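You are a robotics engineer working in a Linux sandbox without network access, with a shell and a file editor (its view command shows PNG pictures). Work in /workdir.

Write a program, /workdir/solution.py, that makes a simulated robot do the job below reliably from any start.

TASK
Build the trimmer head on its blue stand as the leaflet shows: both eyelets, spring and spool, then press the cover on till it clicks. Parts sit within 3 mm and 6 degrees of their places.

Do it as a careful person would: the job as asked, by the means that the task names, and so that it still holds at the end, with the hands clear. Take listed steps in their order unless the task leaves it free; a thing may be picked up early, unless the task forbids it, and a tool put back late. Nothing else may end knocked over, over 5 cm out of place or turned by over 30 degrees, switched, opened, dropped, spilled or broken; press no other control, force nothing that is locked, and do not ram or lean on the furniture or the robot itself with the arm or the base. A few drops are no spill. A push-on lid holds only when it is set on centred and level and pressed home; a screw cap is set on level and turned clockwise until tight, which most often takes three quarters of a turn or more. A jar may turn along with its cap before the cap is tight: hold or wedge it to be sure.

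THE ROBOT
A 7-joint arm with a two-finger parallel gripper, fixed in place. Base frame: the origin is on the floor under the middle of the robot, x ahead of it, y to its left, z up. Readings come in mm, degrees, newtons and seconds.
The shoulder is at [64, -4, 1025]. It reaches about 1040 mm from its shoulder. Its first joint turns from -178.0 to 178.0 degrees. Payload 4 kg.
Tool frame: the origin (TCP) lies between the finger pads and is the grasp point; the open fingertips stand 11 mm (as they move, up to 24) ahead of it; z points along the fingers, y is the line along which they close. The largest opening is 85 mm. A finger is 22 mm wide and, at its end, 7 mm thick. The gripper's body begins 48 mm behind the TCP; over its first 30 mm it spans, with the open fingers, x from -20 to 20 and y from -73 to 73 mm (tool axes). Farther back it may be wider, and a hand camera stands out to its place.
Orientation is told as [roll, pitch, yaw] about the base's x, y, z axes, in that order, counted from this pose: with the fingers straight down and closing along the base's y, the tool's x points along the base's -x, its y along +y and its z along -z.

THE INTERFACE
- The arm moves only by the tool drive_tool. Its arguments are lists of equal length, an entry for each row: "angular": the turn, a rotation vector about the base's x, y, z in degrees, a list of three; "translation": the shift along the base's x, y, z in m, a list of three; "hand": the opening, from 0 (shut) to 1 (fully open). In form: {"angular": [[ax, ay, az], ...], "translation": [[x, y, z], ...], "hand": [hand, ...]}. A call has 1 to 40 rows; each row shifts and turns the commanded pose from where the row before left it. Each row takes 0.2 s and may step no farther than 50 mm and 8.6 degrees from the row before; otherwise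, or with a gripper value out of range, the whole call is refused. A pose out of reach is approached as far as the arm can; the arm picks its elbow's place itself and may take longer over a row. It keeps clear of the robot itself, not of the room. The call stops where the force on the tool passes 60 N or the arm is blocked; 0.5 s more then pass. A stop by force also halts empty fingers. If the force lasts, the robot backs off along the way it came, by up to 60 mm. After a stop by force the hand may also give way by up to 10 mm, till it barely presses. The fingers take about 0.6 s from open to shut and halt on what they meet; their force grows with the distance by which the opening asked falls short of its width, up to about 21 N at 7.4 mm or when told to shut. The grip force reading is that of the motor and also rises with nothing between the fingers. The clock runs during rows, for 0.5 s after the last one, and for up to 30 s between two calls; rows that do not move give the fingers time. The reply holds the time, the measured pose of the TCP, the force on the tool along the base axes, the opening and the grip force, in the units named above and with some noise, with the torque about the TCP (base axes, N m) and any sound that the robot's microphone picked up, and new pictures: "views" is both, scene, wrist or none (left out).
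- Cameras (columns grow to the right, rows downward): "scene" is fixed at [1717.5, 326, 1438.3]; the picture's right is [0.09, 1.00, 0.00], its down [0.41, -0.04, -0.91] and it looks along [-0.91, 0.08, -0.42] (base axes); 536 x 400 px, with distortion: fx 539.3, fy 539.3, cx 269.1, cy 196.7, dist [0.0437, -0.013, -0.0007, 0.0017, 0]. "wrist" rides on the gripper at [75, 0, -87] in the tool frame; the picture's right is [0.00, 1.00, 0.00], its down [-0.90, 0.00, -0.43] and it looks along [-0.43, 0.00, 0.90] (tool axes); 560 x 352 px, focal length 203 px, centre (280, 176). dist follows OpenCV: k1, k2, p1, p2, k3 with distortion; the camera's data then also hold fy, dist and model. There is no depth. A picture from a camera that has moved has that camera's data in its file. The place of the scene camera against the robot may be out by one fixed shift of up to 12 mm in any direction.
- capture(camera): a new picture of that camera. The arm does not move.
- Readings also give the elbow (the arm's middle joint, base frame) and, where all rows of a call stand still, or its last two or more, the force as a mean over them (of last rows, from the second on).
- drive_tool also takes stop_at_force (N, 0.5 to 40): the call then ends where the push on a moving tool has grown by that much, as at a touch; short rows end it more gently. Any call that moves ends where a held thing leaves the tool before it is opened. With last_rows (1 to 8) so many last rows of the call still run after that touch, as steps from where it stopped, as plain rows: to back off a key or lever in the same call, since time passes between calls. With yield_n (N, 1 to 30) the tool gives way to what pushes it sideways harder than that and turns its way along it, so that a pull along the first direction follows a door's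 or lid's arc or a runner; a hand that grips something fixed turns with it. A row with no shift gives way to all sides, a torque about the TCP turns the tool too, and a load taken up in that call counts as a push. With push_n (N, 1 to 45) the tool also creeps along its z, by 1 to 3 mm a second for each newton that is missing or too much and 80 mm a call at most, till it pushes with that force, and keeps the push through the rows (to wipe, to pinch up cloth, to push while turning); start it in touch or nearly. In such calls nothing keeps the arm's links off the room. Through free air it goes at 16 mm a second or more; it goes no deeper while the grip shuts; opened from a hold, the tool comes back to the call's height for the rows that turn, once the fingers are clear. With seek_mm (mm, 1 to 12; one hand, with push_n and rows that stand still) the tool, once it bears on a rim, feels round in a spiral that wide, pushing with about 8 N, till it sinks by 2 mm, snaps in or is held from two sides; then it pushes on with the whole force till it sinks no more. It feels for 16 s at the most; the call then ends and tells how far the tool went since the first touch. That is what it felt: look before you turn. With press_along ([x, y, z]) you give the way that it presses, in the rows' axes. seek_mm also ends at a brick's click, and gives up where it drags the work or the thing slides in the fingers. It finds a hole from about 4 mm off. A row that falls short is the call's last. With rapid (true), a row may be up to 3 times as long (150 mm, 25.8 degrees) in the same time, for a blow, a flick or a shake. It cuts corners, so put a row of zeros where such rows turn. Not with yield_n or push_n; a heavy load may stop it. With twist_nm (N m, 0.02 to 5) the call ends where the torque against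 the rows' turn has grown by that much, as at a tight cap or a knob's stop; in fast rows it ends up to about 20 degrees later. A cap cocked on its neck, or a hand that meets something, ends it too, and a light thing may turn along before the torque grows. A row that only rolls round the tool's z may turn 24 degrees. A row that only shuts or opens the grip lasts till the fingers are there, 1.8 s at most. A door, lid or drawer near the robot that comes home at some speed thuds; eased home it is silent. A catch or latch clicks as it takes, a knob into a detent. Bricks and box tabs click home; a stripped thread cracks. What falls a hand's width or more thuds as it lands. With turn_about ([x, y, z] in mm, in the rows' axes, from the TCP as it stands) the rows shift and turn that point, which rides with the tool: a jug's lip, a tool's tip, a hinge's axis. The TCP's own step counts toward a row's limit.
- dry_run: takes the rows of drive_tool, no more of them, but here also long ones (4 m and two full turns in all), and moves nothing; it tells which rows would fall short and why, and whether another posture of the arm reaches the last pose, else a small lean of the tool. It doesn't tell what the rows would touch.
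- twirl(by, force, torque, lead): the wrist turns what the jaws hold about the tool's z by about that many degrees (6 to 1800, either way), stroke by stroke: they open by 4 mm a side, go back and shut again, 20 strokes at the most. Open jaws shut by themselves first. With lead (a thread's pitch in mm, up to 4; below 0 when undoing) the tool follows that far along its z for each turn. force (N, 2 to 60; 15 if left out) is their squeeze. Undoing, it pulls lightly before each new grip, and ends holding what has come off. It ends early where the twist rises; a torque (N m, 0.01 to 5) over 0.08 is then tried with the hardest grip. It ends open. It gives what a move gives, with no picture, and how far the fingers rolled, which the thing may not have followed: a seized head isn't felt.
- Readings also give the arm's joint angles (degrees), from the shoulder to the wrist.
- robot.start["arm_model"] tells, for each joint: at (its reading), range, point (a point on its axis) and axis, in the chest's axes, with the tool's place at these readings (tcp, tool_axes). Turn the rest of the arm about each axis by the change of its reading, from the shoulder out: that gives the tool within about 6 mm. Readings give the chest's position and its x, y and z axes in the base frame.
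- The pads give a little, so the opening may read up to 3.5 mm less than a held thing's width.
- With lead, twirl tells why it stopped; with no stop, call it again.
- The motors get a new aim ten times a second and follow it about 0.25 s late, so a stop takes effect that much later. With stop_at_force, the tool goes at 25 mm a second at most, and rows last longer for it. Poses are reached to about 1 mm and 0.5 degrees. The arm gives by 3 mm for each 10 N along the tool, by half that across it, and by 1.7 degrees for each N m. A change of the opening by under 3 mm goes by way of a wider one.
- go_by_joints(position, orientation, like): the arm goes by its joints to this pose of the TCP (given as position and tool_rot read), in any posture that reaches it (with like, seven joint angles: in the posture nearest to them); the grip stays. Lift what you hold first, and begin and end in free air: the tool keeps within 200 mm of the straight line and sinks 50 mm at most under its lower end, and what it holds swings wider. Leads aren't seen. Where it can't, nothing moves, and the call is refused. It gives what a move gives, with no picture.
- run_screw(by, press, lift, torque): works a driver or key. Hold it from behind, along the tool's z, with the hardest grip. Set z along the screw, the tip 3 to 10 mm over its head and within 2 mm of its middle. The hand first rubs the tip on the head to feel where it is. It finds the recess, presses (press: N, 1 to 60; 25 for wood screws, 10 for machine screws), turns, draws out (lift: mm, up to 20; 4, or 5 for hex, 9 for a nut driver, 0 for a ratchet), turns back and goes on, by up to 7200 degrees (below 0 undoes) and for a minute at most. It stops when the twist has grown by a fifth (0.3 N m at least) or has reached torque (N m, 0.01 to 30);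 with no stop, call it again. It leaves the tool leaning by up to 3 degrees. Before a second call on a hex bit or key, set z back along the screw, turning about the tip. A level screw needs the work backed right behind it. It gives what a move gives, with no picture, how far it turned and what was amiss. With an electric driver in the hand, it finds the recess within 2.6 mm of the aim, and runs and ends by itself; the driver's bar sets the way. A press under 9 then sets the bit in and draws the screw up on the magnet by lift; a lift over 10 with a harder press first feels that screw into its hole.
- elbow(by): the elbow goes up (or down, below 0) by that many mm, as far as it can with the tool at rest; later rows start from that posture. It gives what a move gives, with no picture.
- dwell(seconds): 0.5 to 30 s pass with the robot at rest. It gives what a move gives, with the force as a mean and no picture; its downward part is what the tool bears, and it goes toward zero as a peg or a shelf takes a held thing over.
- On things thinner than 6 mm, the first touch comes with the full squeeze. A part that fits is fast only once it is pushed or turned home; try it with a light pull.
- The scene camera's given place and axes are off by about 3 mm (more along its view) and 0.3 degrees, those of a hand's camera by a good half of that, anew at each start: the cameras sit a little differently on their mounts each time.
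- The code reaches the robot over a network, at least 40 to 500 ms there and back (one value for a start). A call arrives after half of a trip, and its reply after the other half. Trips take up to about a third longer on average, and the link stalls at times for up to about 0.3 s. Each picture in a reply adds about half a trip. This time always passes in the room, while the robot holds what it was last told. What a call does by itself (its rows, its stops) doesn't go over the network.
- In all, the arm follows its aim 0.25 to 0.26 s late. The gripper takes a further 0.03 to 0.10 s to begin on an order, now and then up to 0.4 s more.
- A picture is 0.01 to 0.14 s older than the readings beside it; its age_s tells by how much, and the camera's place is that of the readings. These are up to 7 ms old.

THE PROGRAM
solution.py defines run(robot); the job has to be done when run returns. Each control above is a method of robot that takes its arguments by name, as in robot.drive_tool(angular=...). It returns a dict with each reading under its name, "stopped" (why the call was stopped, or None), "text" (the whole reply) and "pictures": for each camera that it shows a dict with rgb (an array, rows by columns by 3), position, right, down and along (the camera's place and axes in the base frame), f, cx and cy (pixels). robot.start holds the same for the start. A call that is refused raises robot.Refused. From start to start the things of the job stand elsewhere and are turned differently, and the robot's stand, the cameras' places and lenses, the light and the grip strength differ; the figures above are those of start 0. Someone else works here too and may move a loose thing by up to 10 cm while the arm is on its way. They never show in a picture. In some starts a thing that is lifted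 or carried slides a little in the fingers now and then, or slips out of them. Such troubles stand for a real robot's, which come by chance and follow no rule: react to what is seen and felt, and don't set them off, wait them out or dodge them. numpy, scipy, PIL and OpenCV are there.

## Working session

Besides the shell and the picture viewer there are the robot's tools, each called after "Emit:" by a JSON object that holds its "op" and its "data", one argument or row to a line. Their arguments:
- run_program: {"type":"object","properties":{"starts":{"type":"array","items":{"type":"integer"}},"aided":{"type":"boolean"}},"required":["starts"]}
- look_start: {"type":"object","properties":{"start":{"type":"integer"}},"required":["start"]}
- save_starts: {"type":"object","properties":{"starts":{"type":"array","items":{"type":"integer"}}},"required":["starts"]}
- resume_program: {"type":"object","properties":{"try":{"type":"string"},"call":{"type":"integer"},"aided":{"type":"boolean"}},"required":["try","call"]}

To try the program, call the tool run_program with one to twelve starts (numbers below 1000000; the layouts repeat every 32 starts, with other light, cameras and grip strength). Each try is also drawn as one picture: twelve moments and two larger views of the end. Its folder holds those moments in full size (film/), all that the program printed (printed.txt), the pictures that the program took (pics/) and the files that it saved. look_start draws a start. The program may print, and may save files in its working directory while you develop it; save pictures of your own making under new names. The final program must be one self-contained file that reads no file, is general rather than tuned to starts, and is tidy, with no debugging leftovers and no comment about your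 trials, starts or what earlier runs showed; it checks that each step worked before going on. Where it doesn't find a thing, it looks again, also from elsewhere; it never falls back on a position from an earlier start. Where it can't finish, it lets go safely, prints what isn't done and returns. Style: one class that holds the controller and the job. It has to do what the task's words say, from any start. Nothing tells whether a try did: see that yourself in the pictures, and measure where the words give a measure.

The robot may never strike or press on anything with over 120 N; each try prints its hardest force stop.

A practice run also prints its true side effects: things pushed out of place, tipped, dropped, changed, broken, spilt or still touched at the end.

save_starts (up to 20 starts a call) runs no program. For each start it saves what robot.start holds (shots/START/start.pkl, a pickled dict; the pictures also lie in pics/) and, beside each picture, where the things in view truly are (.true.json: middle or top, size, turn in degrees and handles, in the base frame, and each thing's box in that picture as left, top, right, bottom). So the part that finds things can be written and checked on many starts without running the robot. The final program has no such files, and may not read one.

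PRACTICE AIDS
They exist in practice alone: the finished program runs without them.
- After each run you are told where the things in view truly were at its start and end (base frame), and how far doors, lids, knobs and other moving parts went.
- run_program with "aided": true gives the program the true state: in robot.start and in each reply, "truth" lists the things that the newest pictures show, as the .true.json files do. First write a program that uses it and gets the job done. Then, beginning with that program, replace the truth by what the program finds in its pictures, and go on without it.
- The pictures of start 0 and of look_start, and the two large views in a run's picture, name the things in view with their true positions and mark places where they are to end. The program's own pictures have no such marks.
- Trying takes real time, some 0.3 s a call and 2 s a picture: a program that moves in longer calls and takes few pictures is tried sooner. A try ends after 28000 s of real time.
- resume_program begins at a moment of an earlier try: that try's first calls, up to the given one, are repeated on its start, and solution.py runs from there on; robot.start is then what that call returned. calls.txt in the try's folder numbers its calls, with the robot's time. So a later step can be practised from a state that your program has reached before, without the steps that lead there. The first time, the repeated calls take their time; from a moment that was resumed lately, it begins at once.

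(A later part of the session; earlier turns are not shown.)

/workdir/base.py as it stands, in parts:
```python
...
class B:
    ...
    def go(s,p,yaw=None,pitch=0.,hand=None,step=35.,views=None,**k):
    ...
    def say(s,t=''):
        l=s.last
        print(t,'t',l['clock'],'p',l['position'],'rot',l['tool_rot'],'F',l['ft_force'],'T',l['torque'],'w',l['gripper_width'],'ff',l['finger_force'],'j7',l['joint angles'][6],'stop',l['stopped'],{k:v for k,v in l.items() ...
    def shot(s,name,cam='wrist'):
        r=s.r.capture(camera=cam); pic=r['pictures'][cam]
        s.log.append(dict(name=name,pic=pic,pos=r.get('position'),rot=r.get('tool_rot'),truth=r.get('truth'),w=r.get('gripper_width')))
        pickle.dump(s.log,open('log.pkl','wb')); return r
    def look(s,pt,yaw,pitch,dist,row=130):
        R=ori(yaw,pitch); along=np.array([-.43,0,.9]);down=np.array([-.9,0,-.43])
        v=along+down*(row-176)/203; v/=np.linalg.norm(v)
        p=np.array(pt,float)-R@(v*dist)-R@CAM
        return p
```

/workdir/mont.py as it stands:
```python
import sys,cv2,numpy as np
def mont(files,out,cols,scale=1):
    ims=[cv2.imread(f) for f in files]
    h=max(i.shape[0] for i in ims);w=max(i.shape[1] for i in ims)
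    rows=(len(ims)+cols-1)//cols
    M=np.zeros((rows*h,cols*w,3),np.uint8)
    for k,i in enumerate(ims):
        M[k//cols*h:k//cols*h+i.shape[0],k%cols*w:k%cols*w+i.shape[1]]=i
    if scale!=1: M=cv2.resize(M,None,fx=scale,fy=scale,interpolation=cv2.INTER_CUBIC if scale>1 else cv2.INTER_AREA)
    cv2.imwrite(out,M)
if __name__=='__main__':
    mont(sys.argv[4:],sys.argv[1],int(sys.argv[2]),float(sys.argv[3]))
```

```bash
cd /workdir; ls -R runs/003_start2; cat runs/003_start2/calls.txt | cut -c1-250; python3 mont.py v/a.png 2 1.6 runs/003_start2/pics/*wrist.png; ls runs/003_start2/pics/*wrist.png
```

```text
runs/003_start2:
calls.txt
film
film.png
log.pkl
pics
printed.txt
solution.py

runs/003_start2/film:
00_0s.png
01_5s.png
02_5s.png
03_11s.png
04_17s.png
05_22s.png
06_22s.png
07_28s.png
08_33s.png
09_38s.png
10_38s.png
11_39s.png

runs/003_start2/pics:
000_scene.json
000_scene.png
000_wrist.json
000_wrist.png
003_wrist.json
003_wrist.png
006_wrist.json
006_wrist.png
008_wrist.json
008_wrist.png
013_wrist.json
013_wrist.png
018_wrist.json
018_wrist.png
023_wrist.json
023_wrist.png
028_wrist.json
028_wrist.png
033_wrist.json
033_wrist.png
038_wrist.json
038_wrist.png
1 1.0 s drive_tool
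2 3.5 s drive_tool
3 3.6 s capture
4 5.2 s drive_tool
5 5.4 s capture
6 6.9 s drive_tool
7 7.1 s capture
8 10.6 s drive_tool
9 12.3 s drive_tool
10 13.6 s drive_tool
11 13.7 s capture
12 14.9 s drive_tool
13 16.9 s drive_tool
14 18.2 s drive_tool
15 18.4 s capture
16 19.6 s drive_tool
17 21.2 s drive_tool
18 22.3 s drive_tool
19 22.4 s capture
20 23.6 s drive_tool
21 27.5 s drive_tool
22 28.8 s drive_tool
23 28.9 s capture
24 30.1 s drive_tool
25 31.8 s drive_tool
26 32.7 s drive_tool
27 32.9 s capture
28 33.8 s drive_tool
29 34.7 s drive_tool
30 37.9 s drive_tool
31 38.0 s capture
32 39.4 s drive_tool
runs/003_start2/pics/000_wrist.png
runs/003_start2/pics/003_wrist.png
runs/003_start2/pics/006_wrist.png
runs/003_start2/pics/008_wrist.png
runs/003_start2/pics/013_wrist.png
runs/003_start2/pics/018_wrist.png
runs/003_start2/pics/023_wrist.png
runs/003_start2/pics/028_wrist.png
runs/003_start2/pics/033_wrist.png
runs/003_start2/pics/038_wrist.png
```

View /workdir/runs/003_start2/film.png

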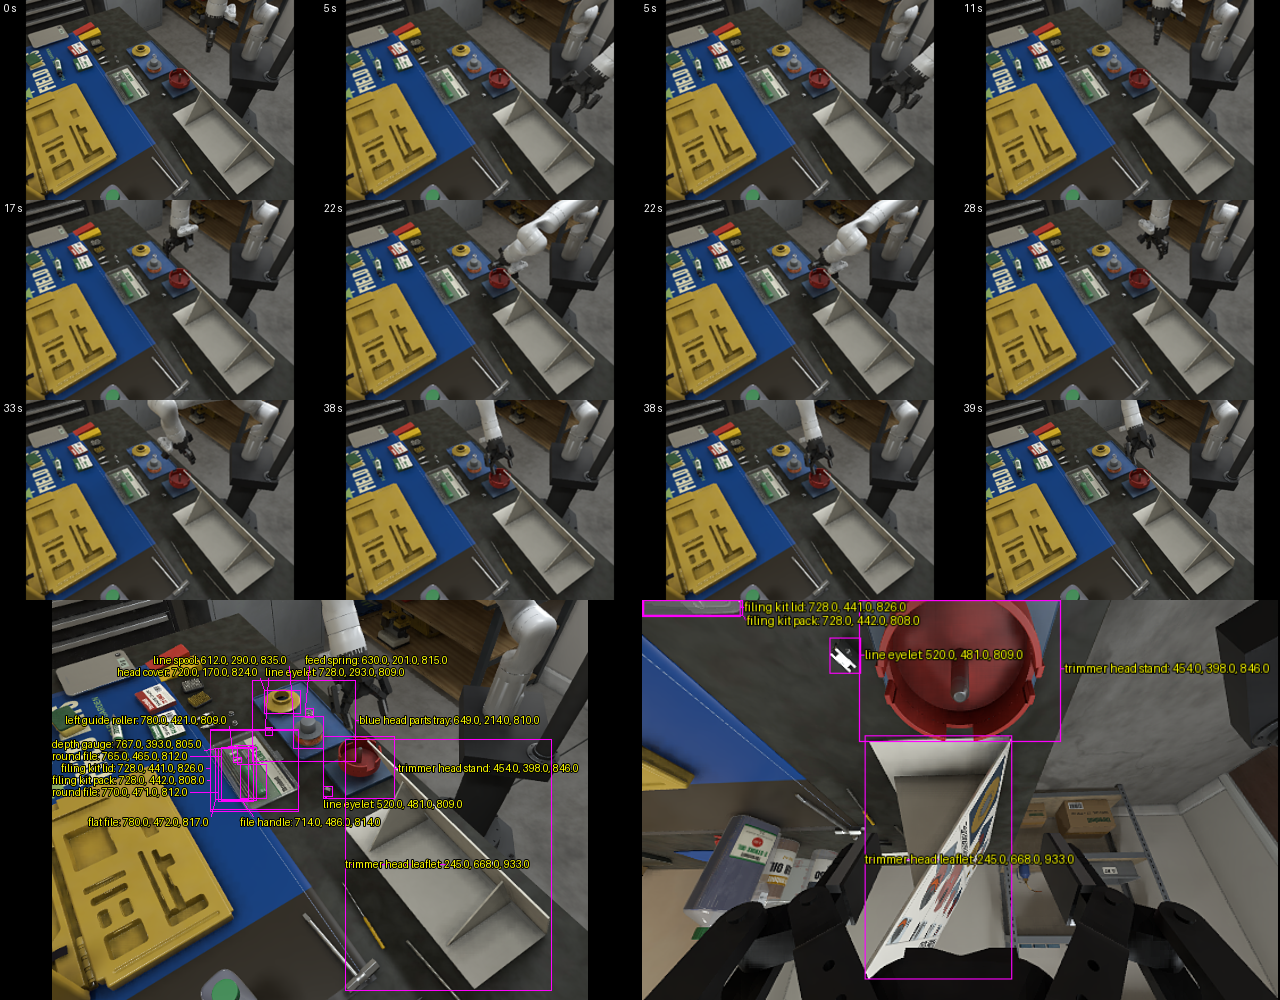

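```bash
cd /workdir; python3 - <<'E'
import cv2,numpy as np
ims=[cv2.resize(cv2.imread(f'runs/003_start2/pics/{n}_wrist.png')[::-1,::-1],None,fx=2,fy=2,interpolation=cv2.INTER_CUBIC) for n in('003','006')]
cv2.imwrite('v/a.png',np.vstack(ims))
E
python3 mont.py v/b.png 2 1.7 runs/003_start2/pics/{013,018,023,028,033,038}_wrist.png
```

```text
(no output)
```

View /workdir/v/a.png

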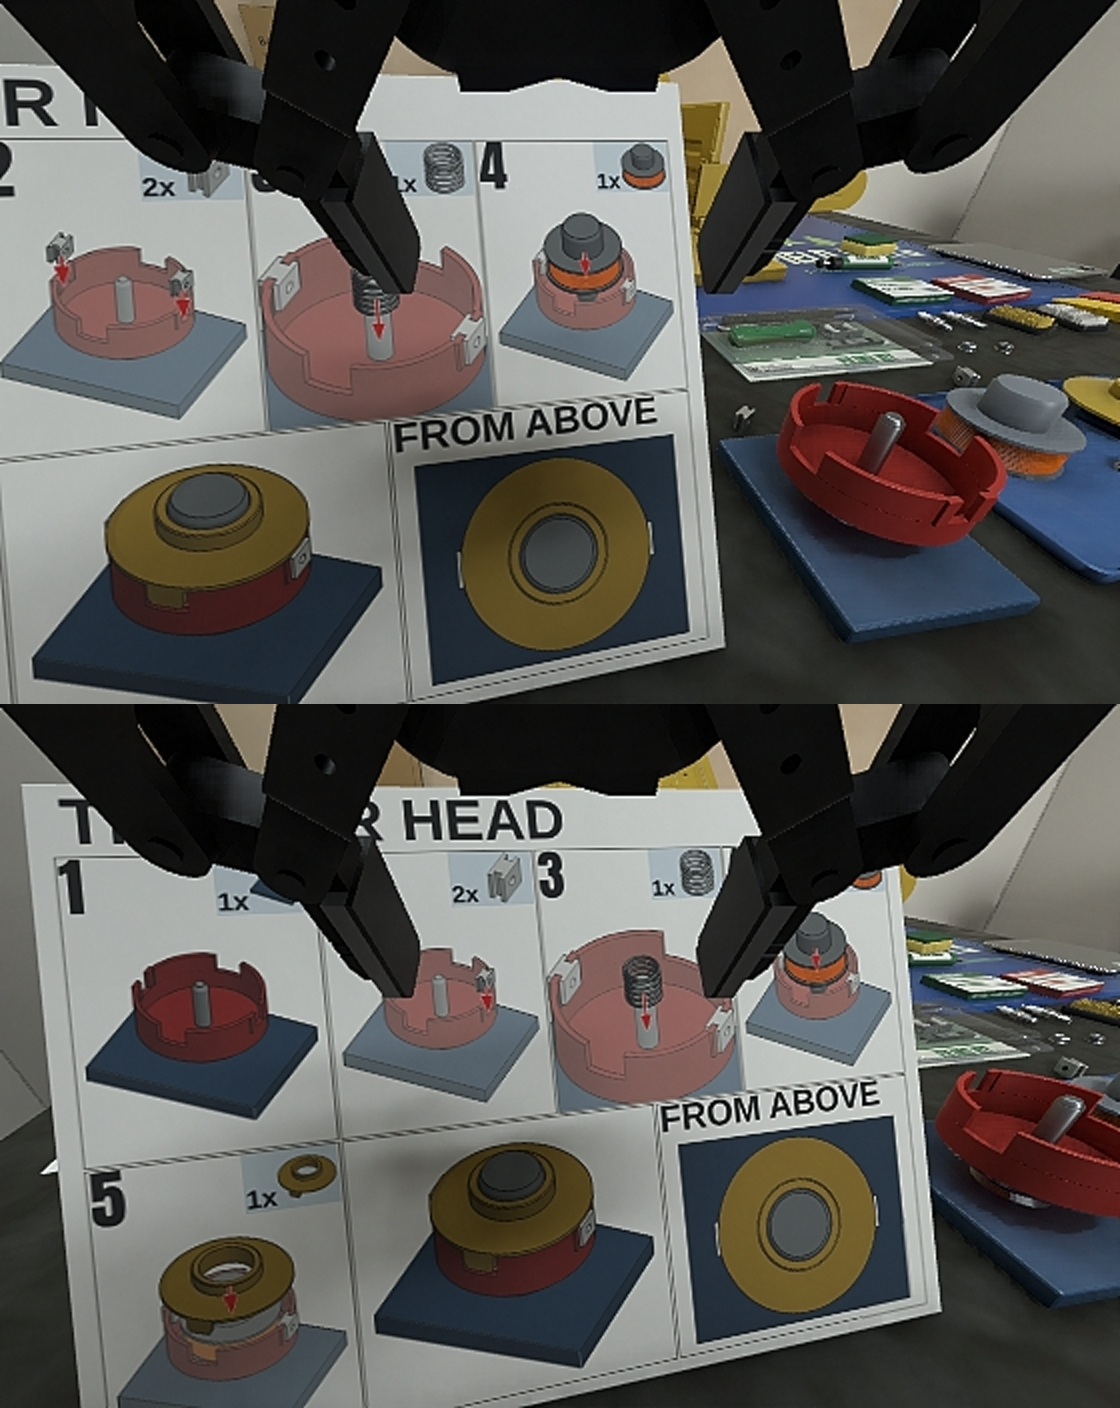

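View /workdir/v/b.png

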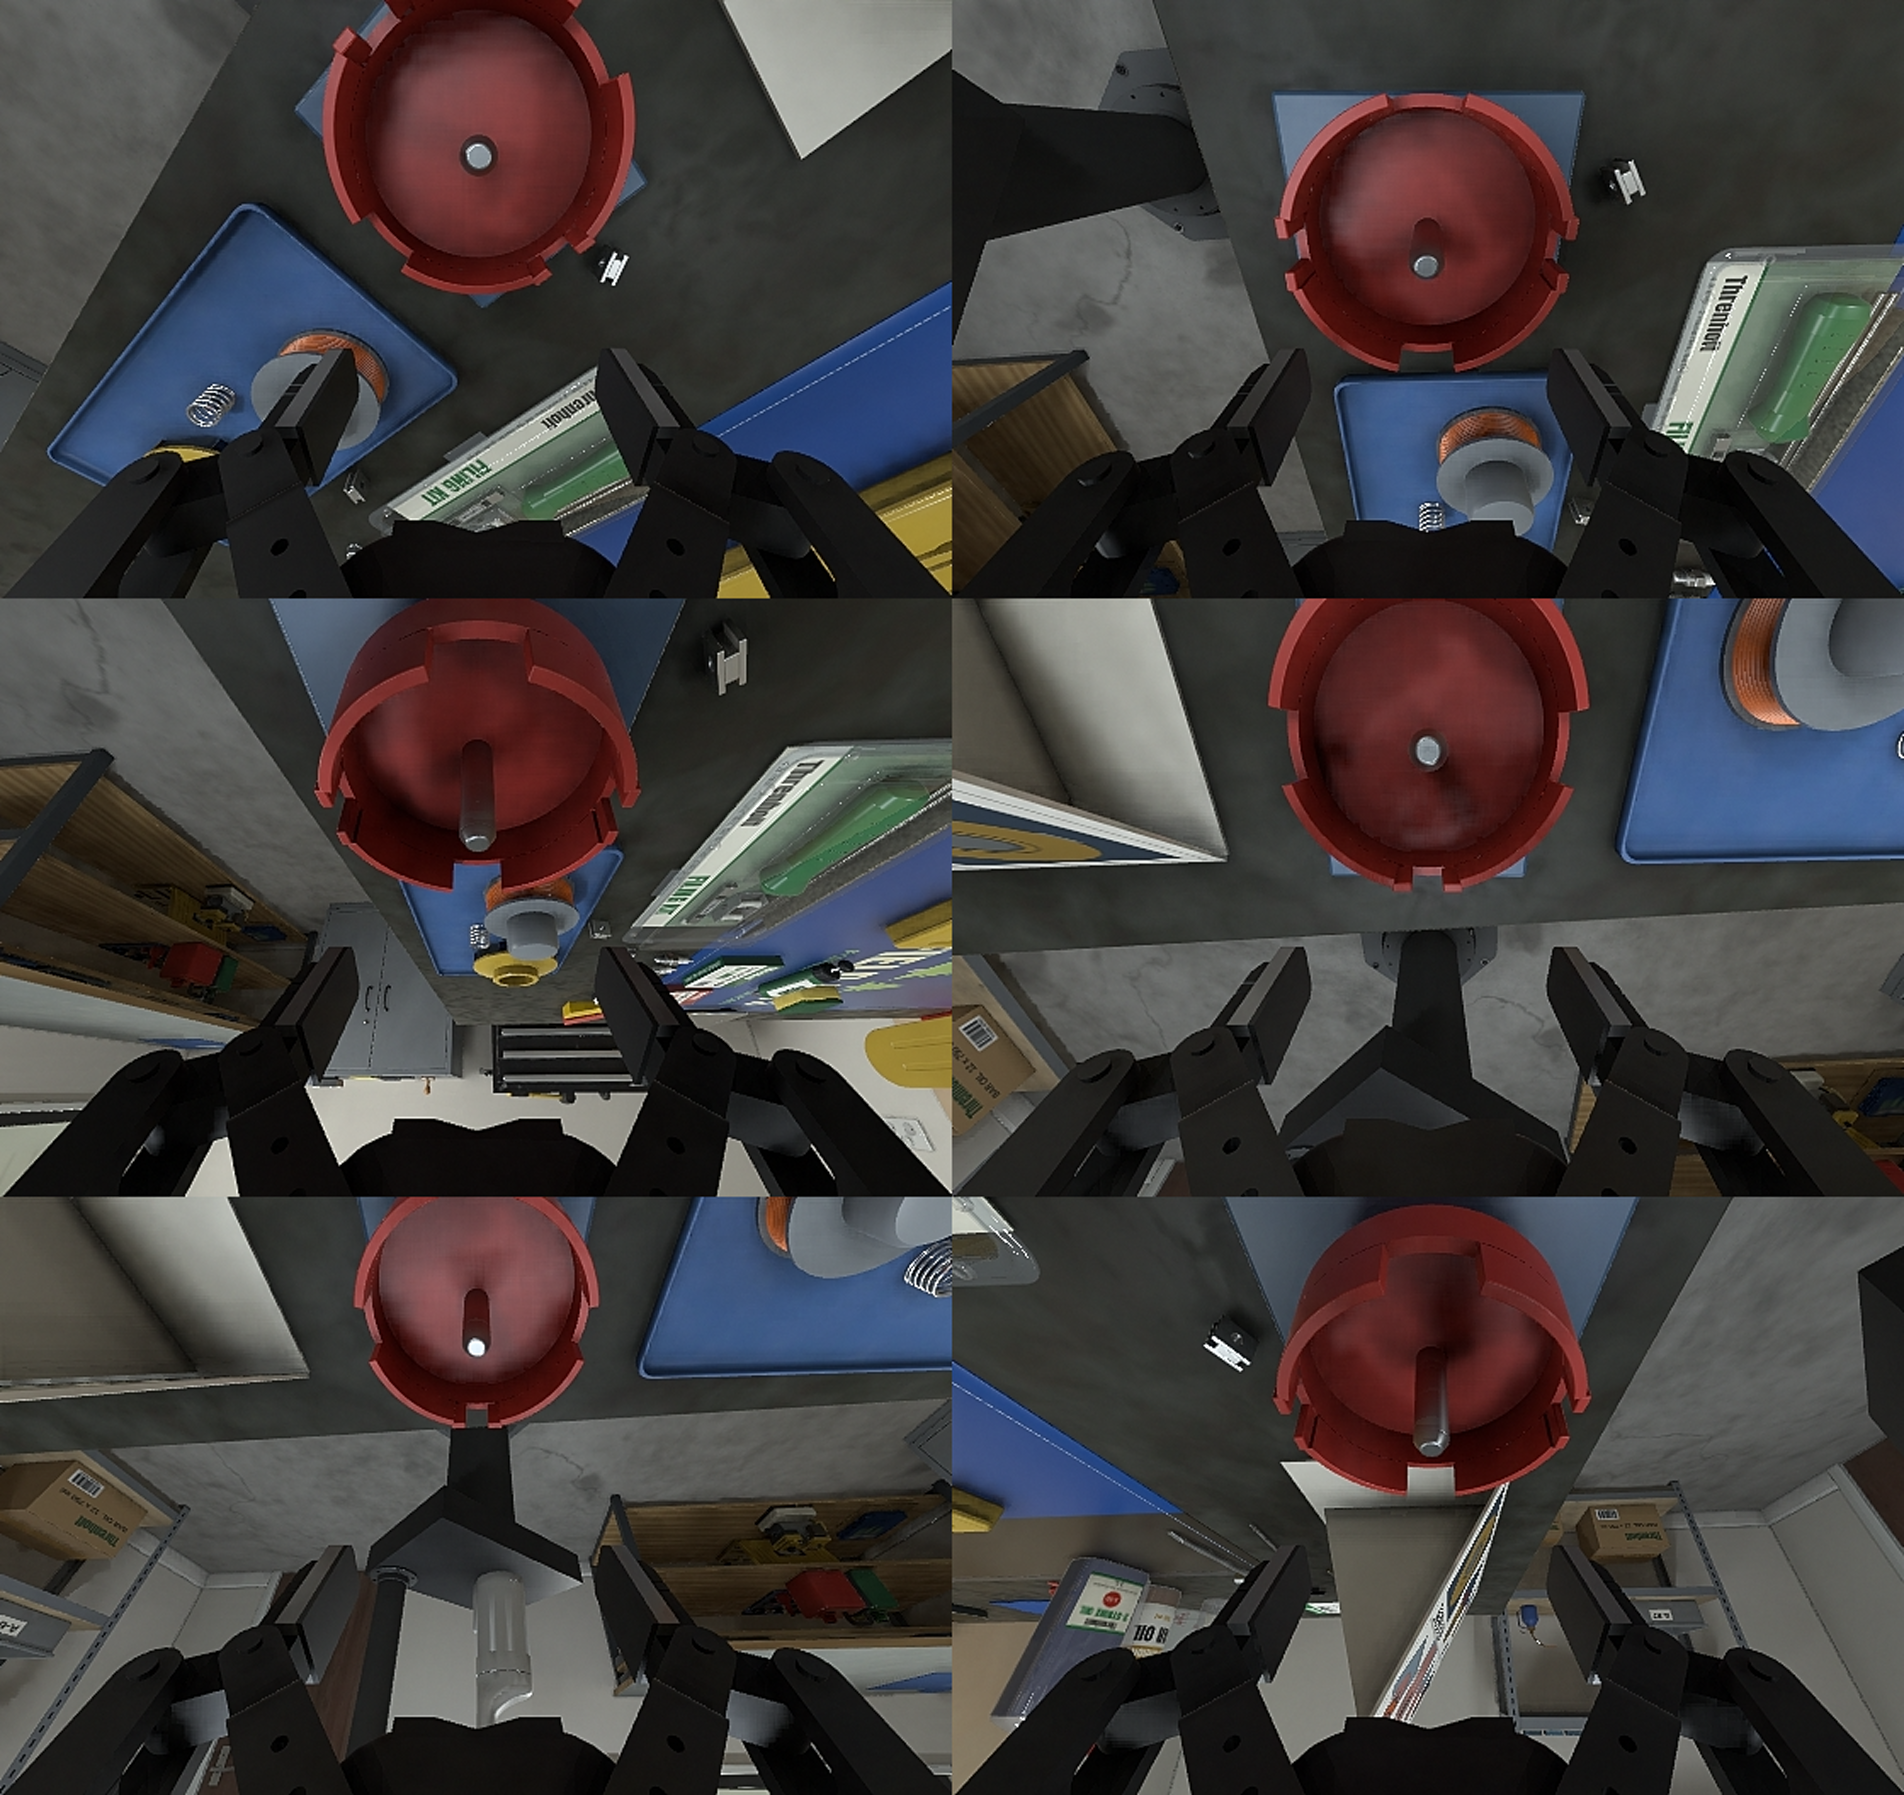

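```bash
cd /workdir; cat base.py > solution.py; cat >> solution.py <<'E'
def run(robot):
    b=B(robot)
    def visit(name,c,views,safe=960):
        for yaw,pitch,dist,row in views:
            p=b.look(c,yaw,pitch,dist,row)
            for _ in range(3):
                b.go([p[0],p[1],max(p[2],safe)],yaw,pitch)
                if np.linalg.norm(b.p-[p[0],p[1],max(p[2],safe)])<5: break
            b.go(p,yaw,pitch,step=25); b.say(name); b.shot('%s_%d_%d'%(name,yaw,pitch))
            b.go([p[0],p[1],max(p[2],safe)],yaw,pitch)
    visit('cover',[749,-10,820],[(-52,0,150,110),(-52,-35,125,100),(-142,0,150,110),(-142,-30,130,100),(-232,-35,125,100),(-322,-35,125,100)])
    visit('spring',[615,73,815],[(-322,-35,70,60),(-232,0,105,90),(-142,0,110,150),(-52,-35,70,60)])
    visit('spool',[578,228,840],[(-40,0,150,110),(-40,-35,125,100),(-220,-35,125,100)])
    visit('eye',[646,199,813],[(-242,-35,75,60),(-152,0,110,90),(-62,0,110,90),(28,-35,75,60)])
E
```

```text
(no output)
```

Emit:
{"op": "run_program", "data": {
  "starts": [8],
  "aided": true
}}

```text
start 8: the program ran to its end; ended at 103 s after 83 calls; force stops 0; side effects: none; picture: runs/004_start8/film.png
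truly, at the start (base frame, mm): trimmer head stand middle [440.0, 422.0, 846.0], turned 135.0 degrees; line eyelet middle [646.0, 199.0, 813.0], turned 118.0 degrees; line eyelet middle [342.0, 378.0, 809.0], turned -115.0 degrees; feed spring middle [615.0, 73.0, 815.0], turned -23.0 degrees; line spool middle [578.0, 228.0, 835.0], turned -39.0 degrees; head cover middle [749.0, -10.0, 818.0], turned -52.0 degrees; trimmer head leaflet middle [170.0, 612.0, 933.0], turned -48.0 degrees; blue head parts tray middle [627.0, 158.0, 810.0], turned -39.0 degrees; filing kit lid middle [693.0, 406.0, 826.0], turned to -0.0 degrees (shut 0.0, open 120.0); file handle middle [678.0, 450.0, 814.0], turned -48.0 degrees
truly, at the end (base frame, mm): trimmer head stand middle [440.0, 422.0, 846.0], turned 135.0 degrees; line eyelet middle [646.0, 199.0, 813.0], turned 118.0 degrees; line eyelet middle [342.0, 378.0, 809.0], turned -115.0 degrees; feed spring middle [615.0, 73.0, 815.0], turned -23.0 degrees; line spool middle [579.0, 228.0, 835.0], turned -39.0 degrees; head cover middle [749.0, -10.0, 818.0], turned -52.0 degrees; flange nut middle [803.0, 237.0, 804.0], turned -45.0 degrees; blue head parts tray middle [627.0, 158.0, 810.0], turned -39.0 degrees; flange nut middle [827.0, 198.0, 804.0], turned -25.0 degrees; depth gauge middle [732.0, 357.0, 805.0], turned -45.0 degrees; right guide roller middle [764.0, 365.0, 809.0], turned to -36000.0 degrees (shut -36000.0, open 36000.0); roller guide middle [754.0, 375.0, 808.0], turned -48.0 degrees; left guide roller middle [745.0, 386.0, 809.0], turned to -36000.0 degrees (shut -36000.0, open 36000.0); spark plug middle [868.0, 265.0, 807.0], turned 35.0 degrees; filing kit lid middle [693.0, 406.0, 826.0],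 turned to -0.0 degrees (shut 0.0, open 120.0); filing kit pack middle [693.0, 406.0, 808.0], turned -48.0 degrees
truly, parts that move: filing kit lid turns from 0 (shut) to 120 (open) degrees: -0 at the start, -0 to -0 on the way, -0 at the end; right guide roller turns from -36000 (shut) to 36000 (open) degrees: -36000 at the start, -36000 to -36000 on the way, -36000 at the end; left guide roller turns from -36000 (shut) to 36000 (open) degrees: -36000 at the start, -36000 to -36000 on the way, -36000 at the end
cover t 9.1 p [770.3, -46.8, 912.8] rot [0.6, -0.4, -51.0] F [-0.7, 0.6, -0.7] T [-0.06, -0.02, -0.03] w 85.1 ff 0.0 j7 133.3 stop None {}
cover t 13.9 p [767.2, -34.7, 887.6] rot [0.1, -35.3, -52.2] F [-0.7, 0.4, -0.3] T [0.01, -0.02, 0.0] w 85.1 ff 0.1 j7 118.1 stop None {}
cover t 20.4 p [706.0, -45.8, 881.5] rot [0.0, -0.3, -142.0] F [-0.1, 0.2, 0.6] T [0.0, -0.01, -0.04] w 85.1 ff 0.0 j7 55.1 stop None {}
cover t 26.2 p [707.7, -38.2, 955.2] rot [0.4, -12.0, -142.0] F [0.8, 0.8, 0.4] T [-0.03, 0.01, -0.01] w 85.1 ff 0.0 j7 42.0 stop None {}
cover t 31.4 p [705.5, -37.1, 954.2] rot [1.1, -12.7, -145.0] F [0.2, -0.3, 0.2] T [0.01, 0.0, -0.03] w 85.1 ff 0.0 j7 38.9 stop None {}
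cover t 36.9 p [705.2, -36.7, 954.6] rot [1.4, -12.5, -147.1] F [0.0, 0.9, -0.5] T [-0.04, -0.04, 0.01] w 85.1 ff 0.1 j7 37.1 stop None {}
spring t 42.0 p [703.2, -34.3, 951.4] rot [1.5, -12.8, -150.3] F [-1.0, -0.1, -0.2] T [0.04, 0.04, -0.02] w 85.1 ff 0.1 j7 33.6 stop None {}
spring t 48.0 p [571.8, 129.5, 834.4] rot [0.1, -0.2, 127.8] F [0.5, -0.2, -0.2] T [0.03, 0.01, 0.0] w 85.1 ff 0.1 j7 -26.0 stop None {}
spring t 54.7 p [581.4, 47.3, 829.2] rot [0.2, 0.3, -142.1] F [0.7, 0.3, -0.3] T [0.02, 0.03, 0.0] w 85.1 ff 0.1 j7 62.6 stop None {}
spring t 61.7 p [660.8, 13.8, 846.2] rot [0.0, -34.9, -51.8] F [1.0, 0.5, 0.3] T [-0.02, 0.02, -0.04] w 85.1 ff 0.2 j7 109.4 stop None {}
spool t 67.2 p [619.1, 193.4, 901.2] rot [-0.2, 0.1, -39.8] F [-0.4, 0.0, 0.0] T [0.03, 0.01, 0.08] w 85.1 ff 0.0 j7 131.1 stop None {}
spool t 71.2 p [602.0, 207.2, 905.8] rot [0.3, -35.2, -40.3] F [-0.5, -0.7, 0.0] T [-0.01, 0.0, 0.02] w 85.1 ff 0.2 j7 99.7 stop None {}
spool t 78.2 p [574.9, 220.9, 958.4] rot [2.3, -32.5, -118.6] F [0.1, 0.0, -0.2] T [0.01, 0.05, 0.0] w 85.1 ff 0.1 j7 41.2 stop None {}
eye t 83.5 p [573.7, 223.2, 959.9] rot [4.2, -29.3, -129.9] F [-0.2, 0.1, 0.0] T [-0.04, 0.02, 0.0] w 85.1 ff 0.0 j7 29.6 stop None {}
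eye t 88.2 p [582.7, 170.8, 870.4] rot [-3.2, 2.2, -150.2] F [-17.5, -1.8, 49.5] T [2.23, 0.7, 0.78] w 86.7 ff 2.6 j7 18.9 stop None {}
eye t 94.2 p [679.8, 137.7, 837.7] rot [0.2, -0.3, -62.0] F [-0.1, 0.0, 0.5] T [0.02, -0.01, 0.0] w 85.1 ff 0.0 j7 99.0 stop None {}
eye t 101.2 p [709.2, 234.3, 848.7] rot [0.5, -35.1, 27.7] F [-0.7, 0.0, -0.1] T [-0.03, -0.03, -0.01] w 85.1 ff 0.0 j7 153.4 stop None {}
```

```bash
cd /workdir; cat > geo.py <<'E'
import numpy as np,cv2,pickle
def proj(pic,P):
    P=np.asarray(P,float)-pic['position']; z=P@pic['along']
    return np.stack([pic['cx']+pic['f']*(P@pic['right'])/z,pic['cy']+pic['f']*(P@pic['down'])/z],-1)
def ray(pic,uv):
    uv=np.asarray(uv,float)
    return pic['along']+((uv[...,0:1]-pic['cx'])/pic['f'])*pic['right']+((uv[...,1:2]-pic['cy'])/pic['f'])*pic['down']
def onz(pic,uv,z):
    r=ray(pic,uv); return pic['position']+r*((z-pic['position'][2])/r[...,2:3])
def crop(pic,P,half,out=600):
    u,v=proj(pic,P); s=out/(2*half)
    M=np.array([[s,0,out/2-u*s],[0,s,out/2-v*s]])
    return cv2.warpAffine(pic['rgb'][...,::-1].copy(),M,(out,out),flags=cv2.INTER_CUBIC),M
def grid(ims,cols):
    ims=list(ims)
    while len(ims)%cols: ims.append(np.zeros_like(ims[0]))
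    return np.vstack([np.hstack(ims[i:i+cols]) for i in range(0,len(ims),cols)])
E
python3 - <<'E'
from geo import *
L=pickle.load(open('runs/004_start8/log.pkl','rb'))
for i,l in enumerate(L): print(i,l['name'])
C={'cover':([749,-10,820],110),'spring':([615,73,815],55),'spool':([578,228,840],100),'eye':([646,199,813],45)}
ims=[crop(L[i]['pic'],*C[L[i]['name'].split('_')[0]])[0] for i in (0,1,2,10,11,12)]
cv2.imwrite('v/a.png',grid(ims,3))
ims=[crop(L[i]['pic'],*C[L[i]['name'].split('_')[0]])[0] for i in (7,8,9,14,15,16)]
cv2.imwrite('v/b.png',grid(ims,3))
E
```

```text
0 cover_-52_0
1 cover_-52_-35
2 cover_-142_0
3 cover_-142_-30
4 cover_-232_-35
5 cover_-322_-35
6 spring_-322_-35
7 spring_-232_0
8 spring_-142_0
9 spring_-52_-35
10 spool_-40_0
11 spool_-40_-35
12 spool_-220_-35
13 eye_-242_-35
14 eye_-152_0
15 eye_-62_0
16 eye_28_-35
```

View /workdir/v/a.png

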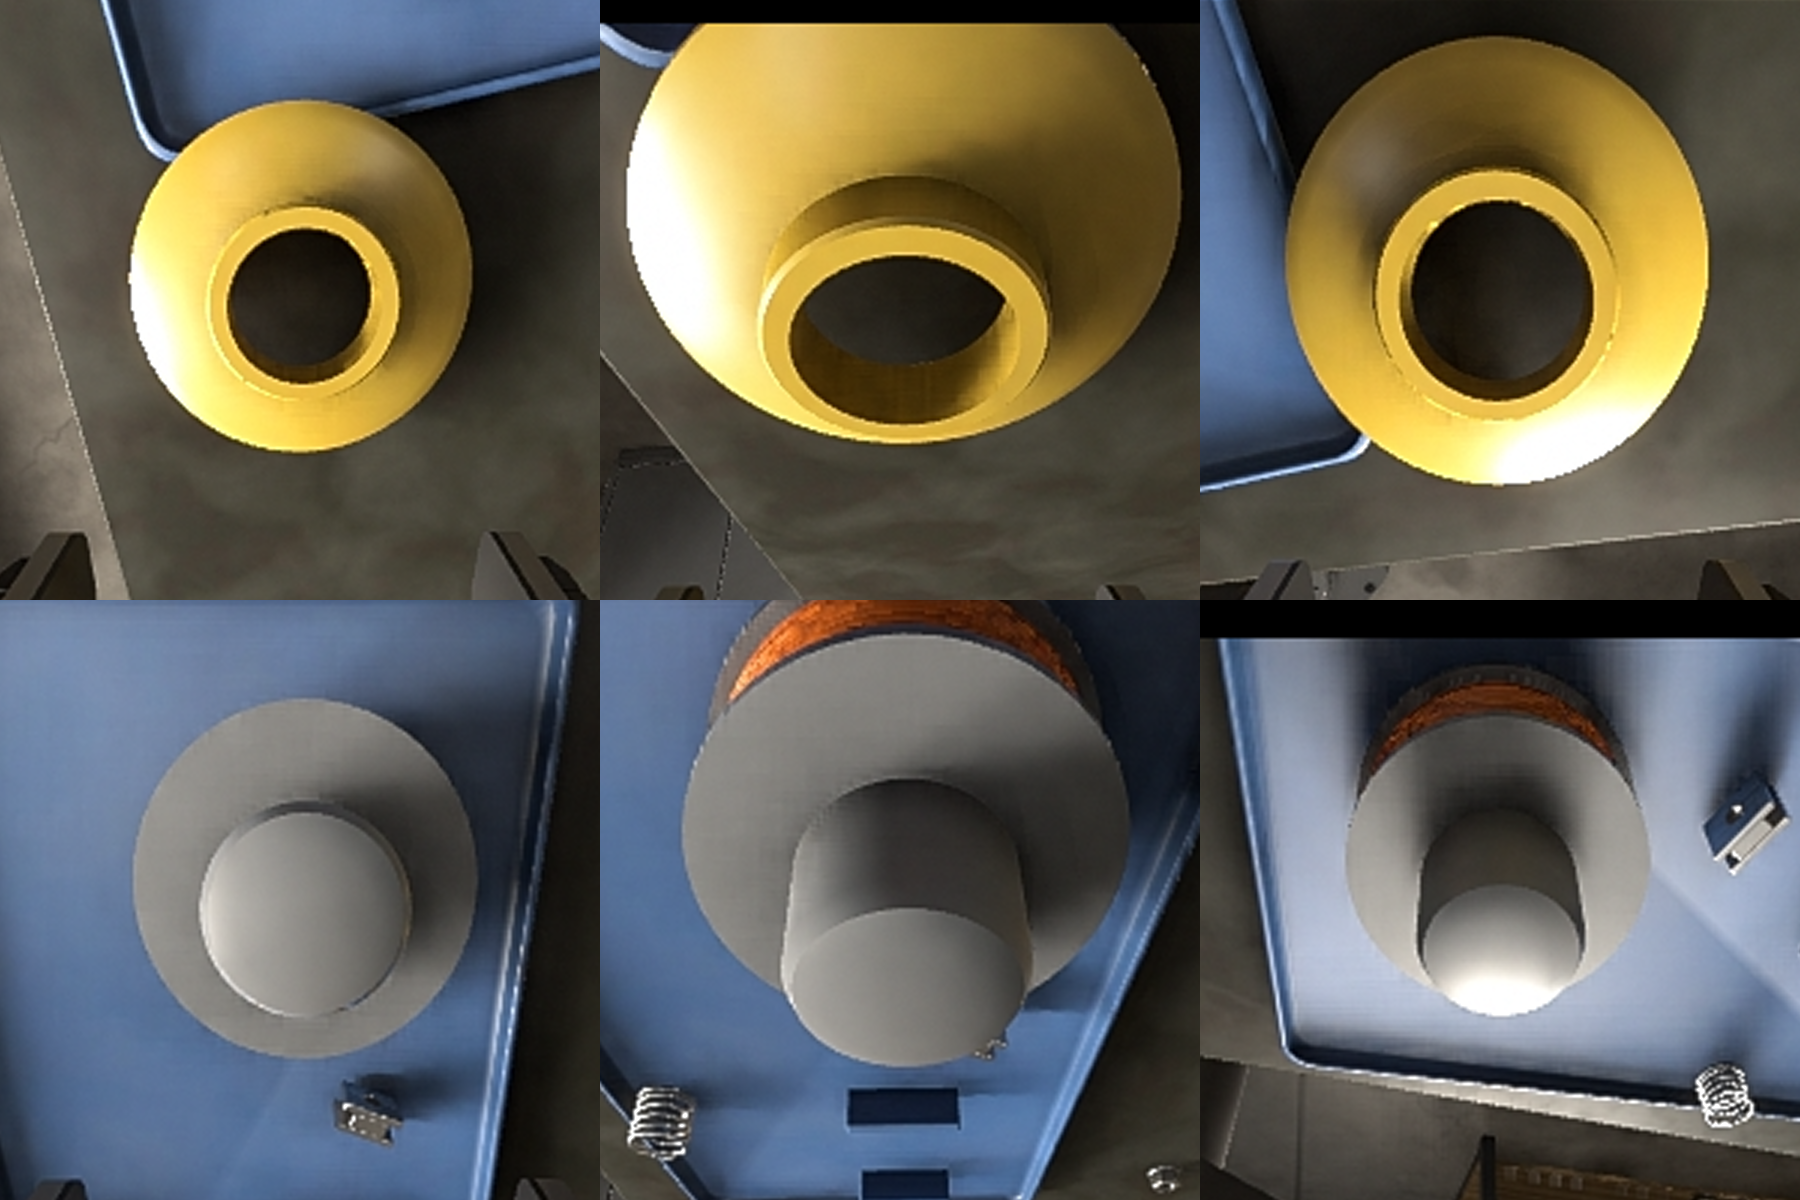

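View /workdir/v/b.png

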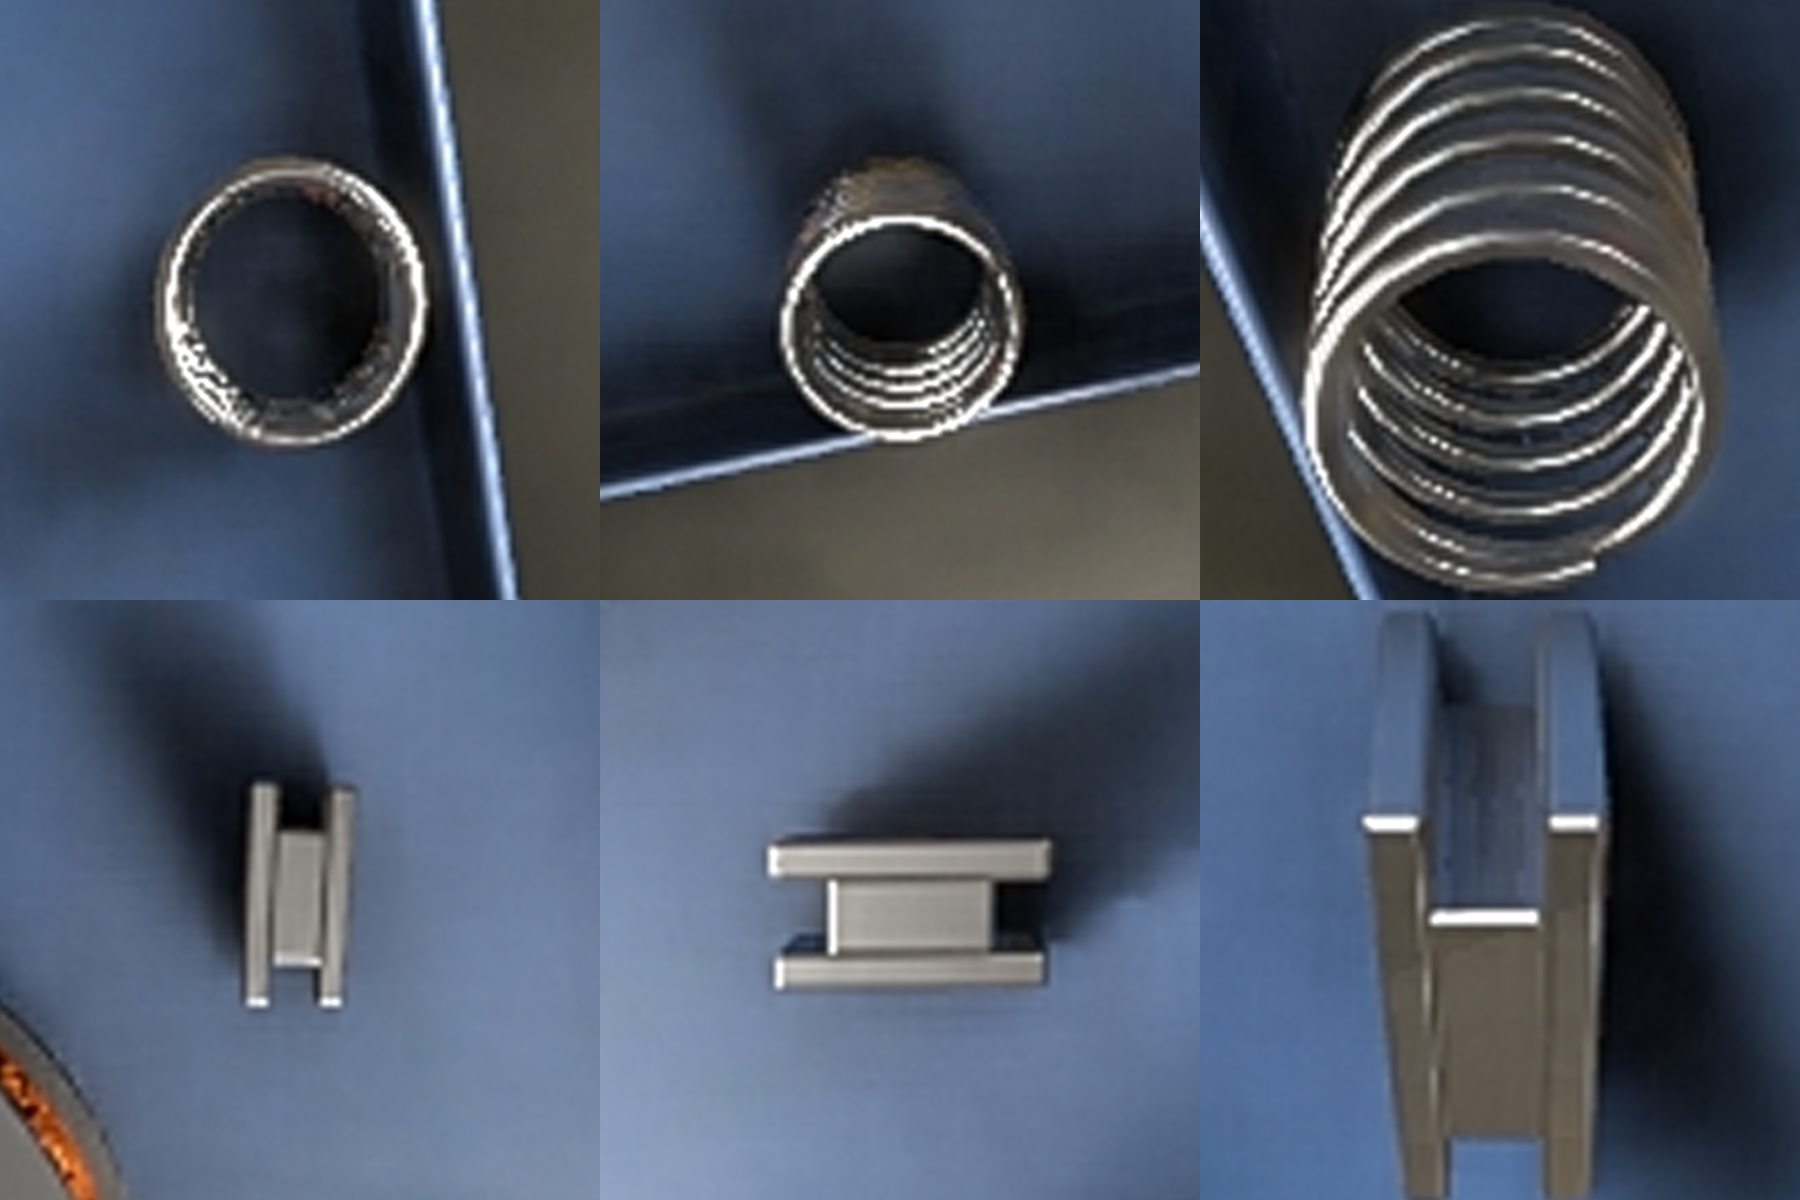

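```bash
cd /workdir; python3 - <<'E'
from geo import *
L=pickle.load(open('runs/003_start2/log.pkl','rb'))
for i,l in enumerate(L): print(i,l['name'],l['pic']['position'])
c=np.array([454,398,878.]);a=np.radians(-139);e=np.array([np.cos(a),np.sin(a),0])
ims=[crop(L[i]['pic'],c+s*52*e,h)[0] for i,s,h in ((6,1,36),(4,1,36),(5,1,45),(3,-1,36),(0,1,25),(8,1,45))]
cv2.imwrite('v/a.png',grid(ims,3))
E
```

```text
0 leaf0 [ 177.5  465.3 1045.9]
1 leaf1 [  91.5  560.7 1048.2]
2 leaf2 [   2.5  653.4 1045. ]
3 house0_0 [ 446.2  397.7 1011.7]
4 house-49_0 [ 426.4  430.1 1002.7]
5 house-49_-35 [389.8 469.6 967. ]
6 house-139_0 [ 457.2  401.7 1009.1]
7 house-139_-35 [ 510.7  447.4 1036.6]
8 house-229_-35 [517.3 324.6 966.9]
```

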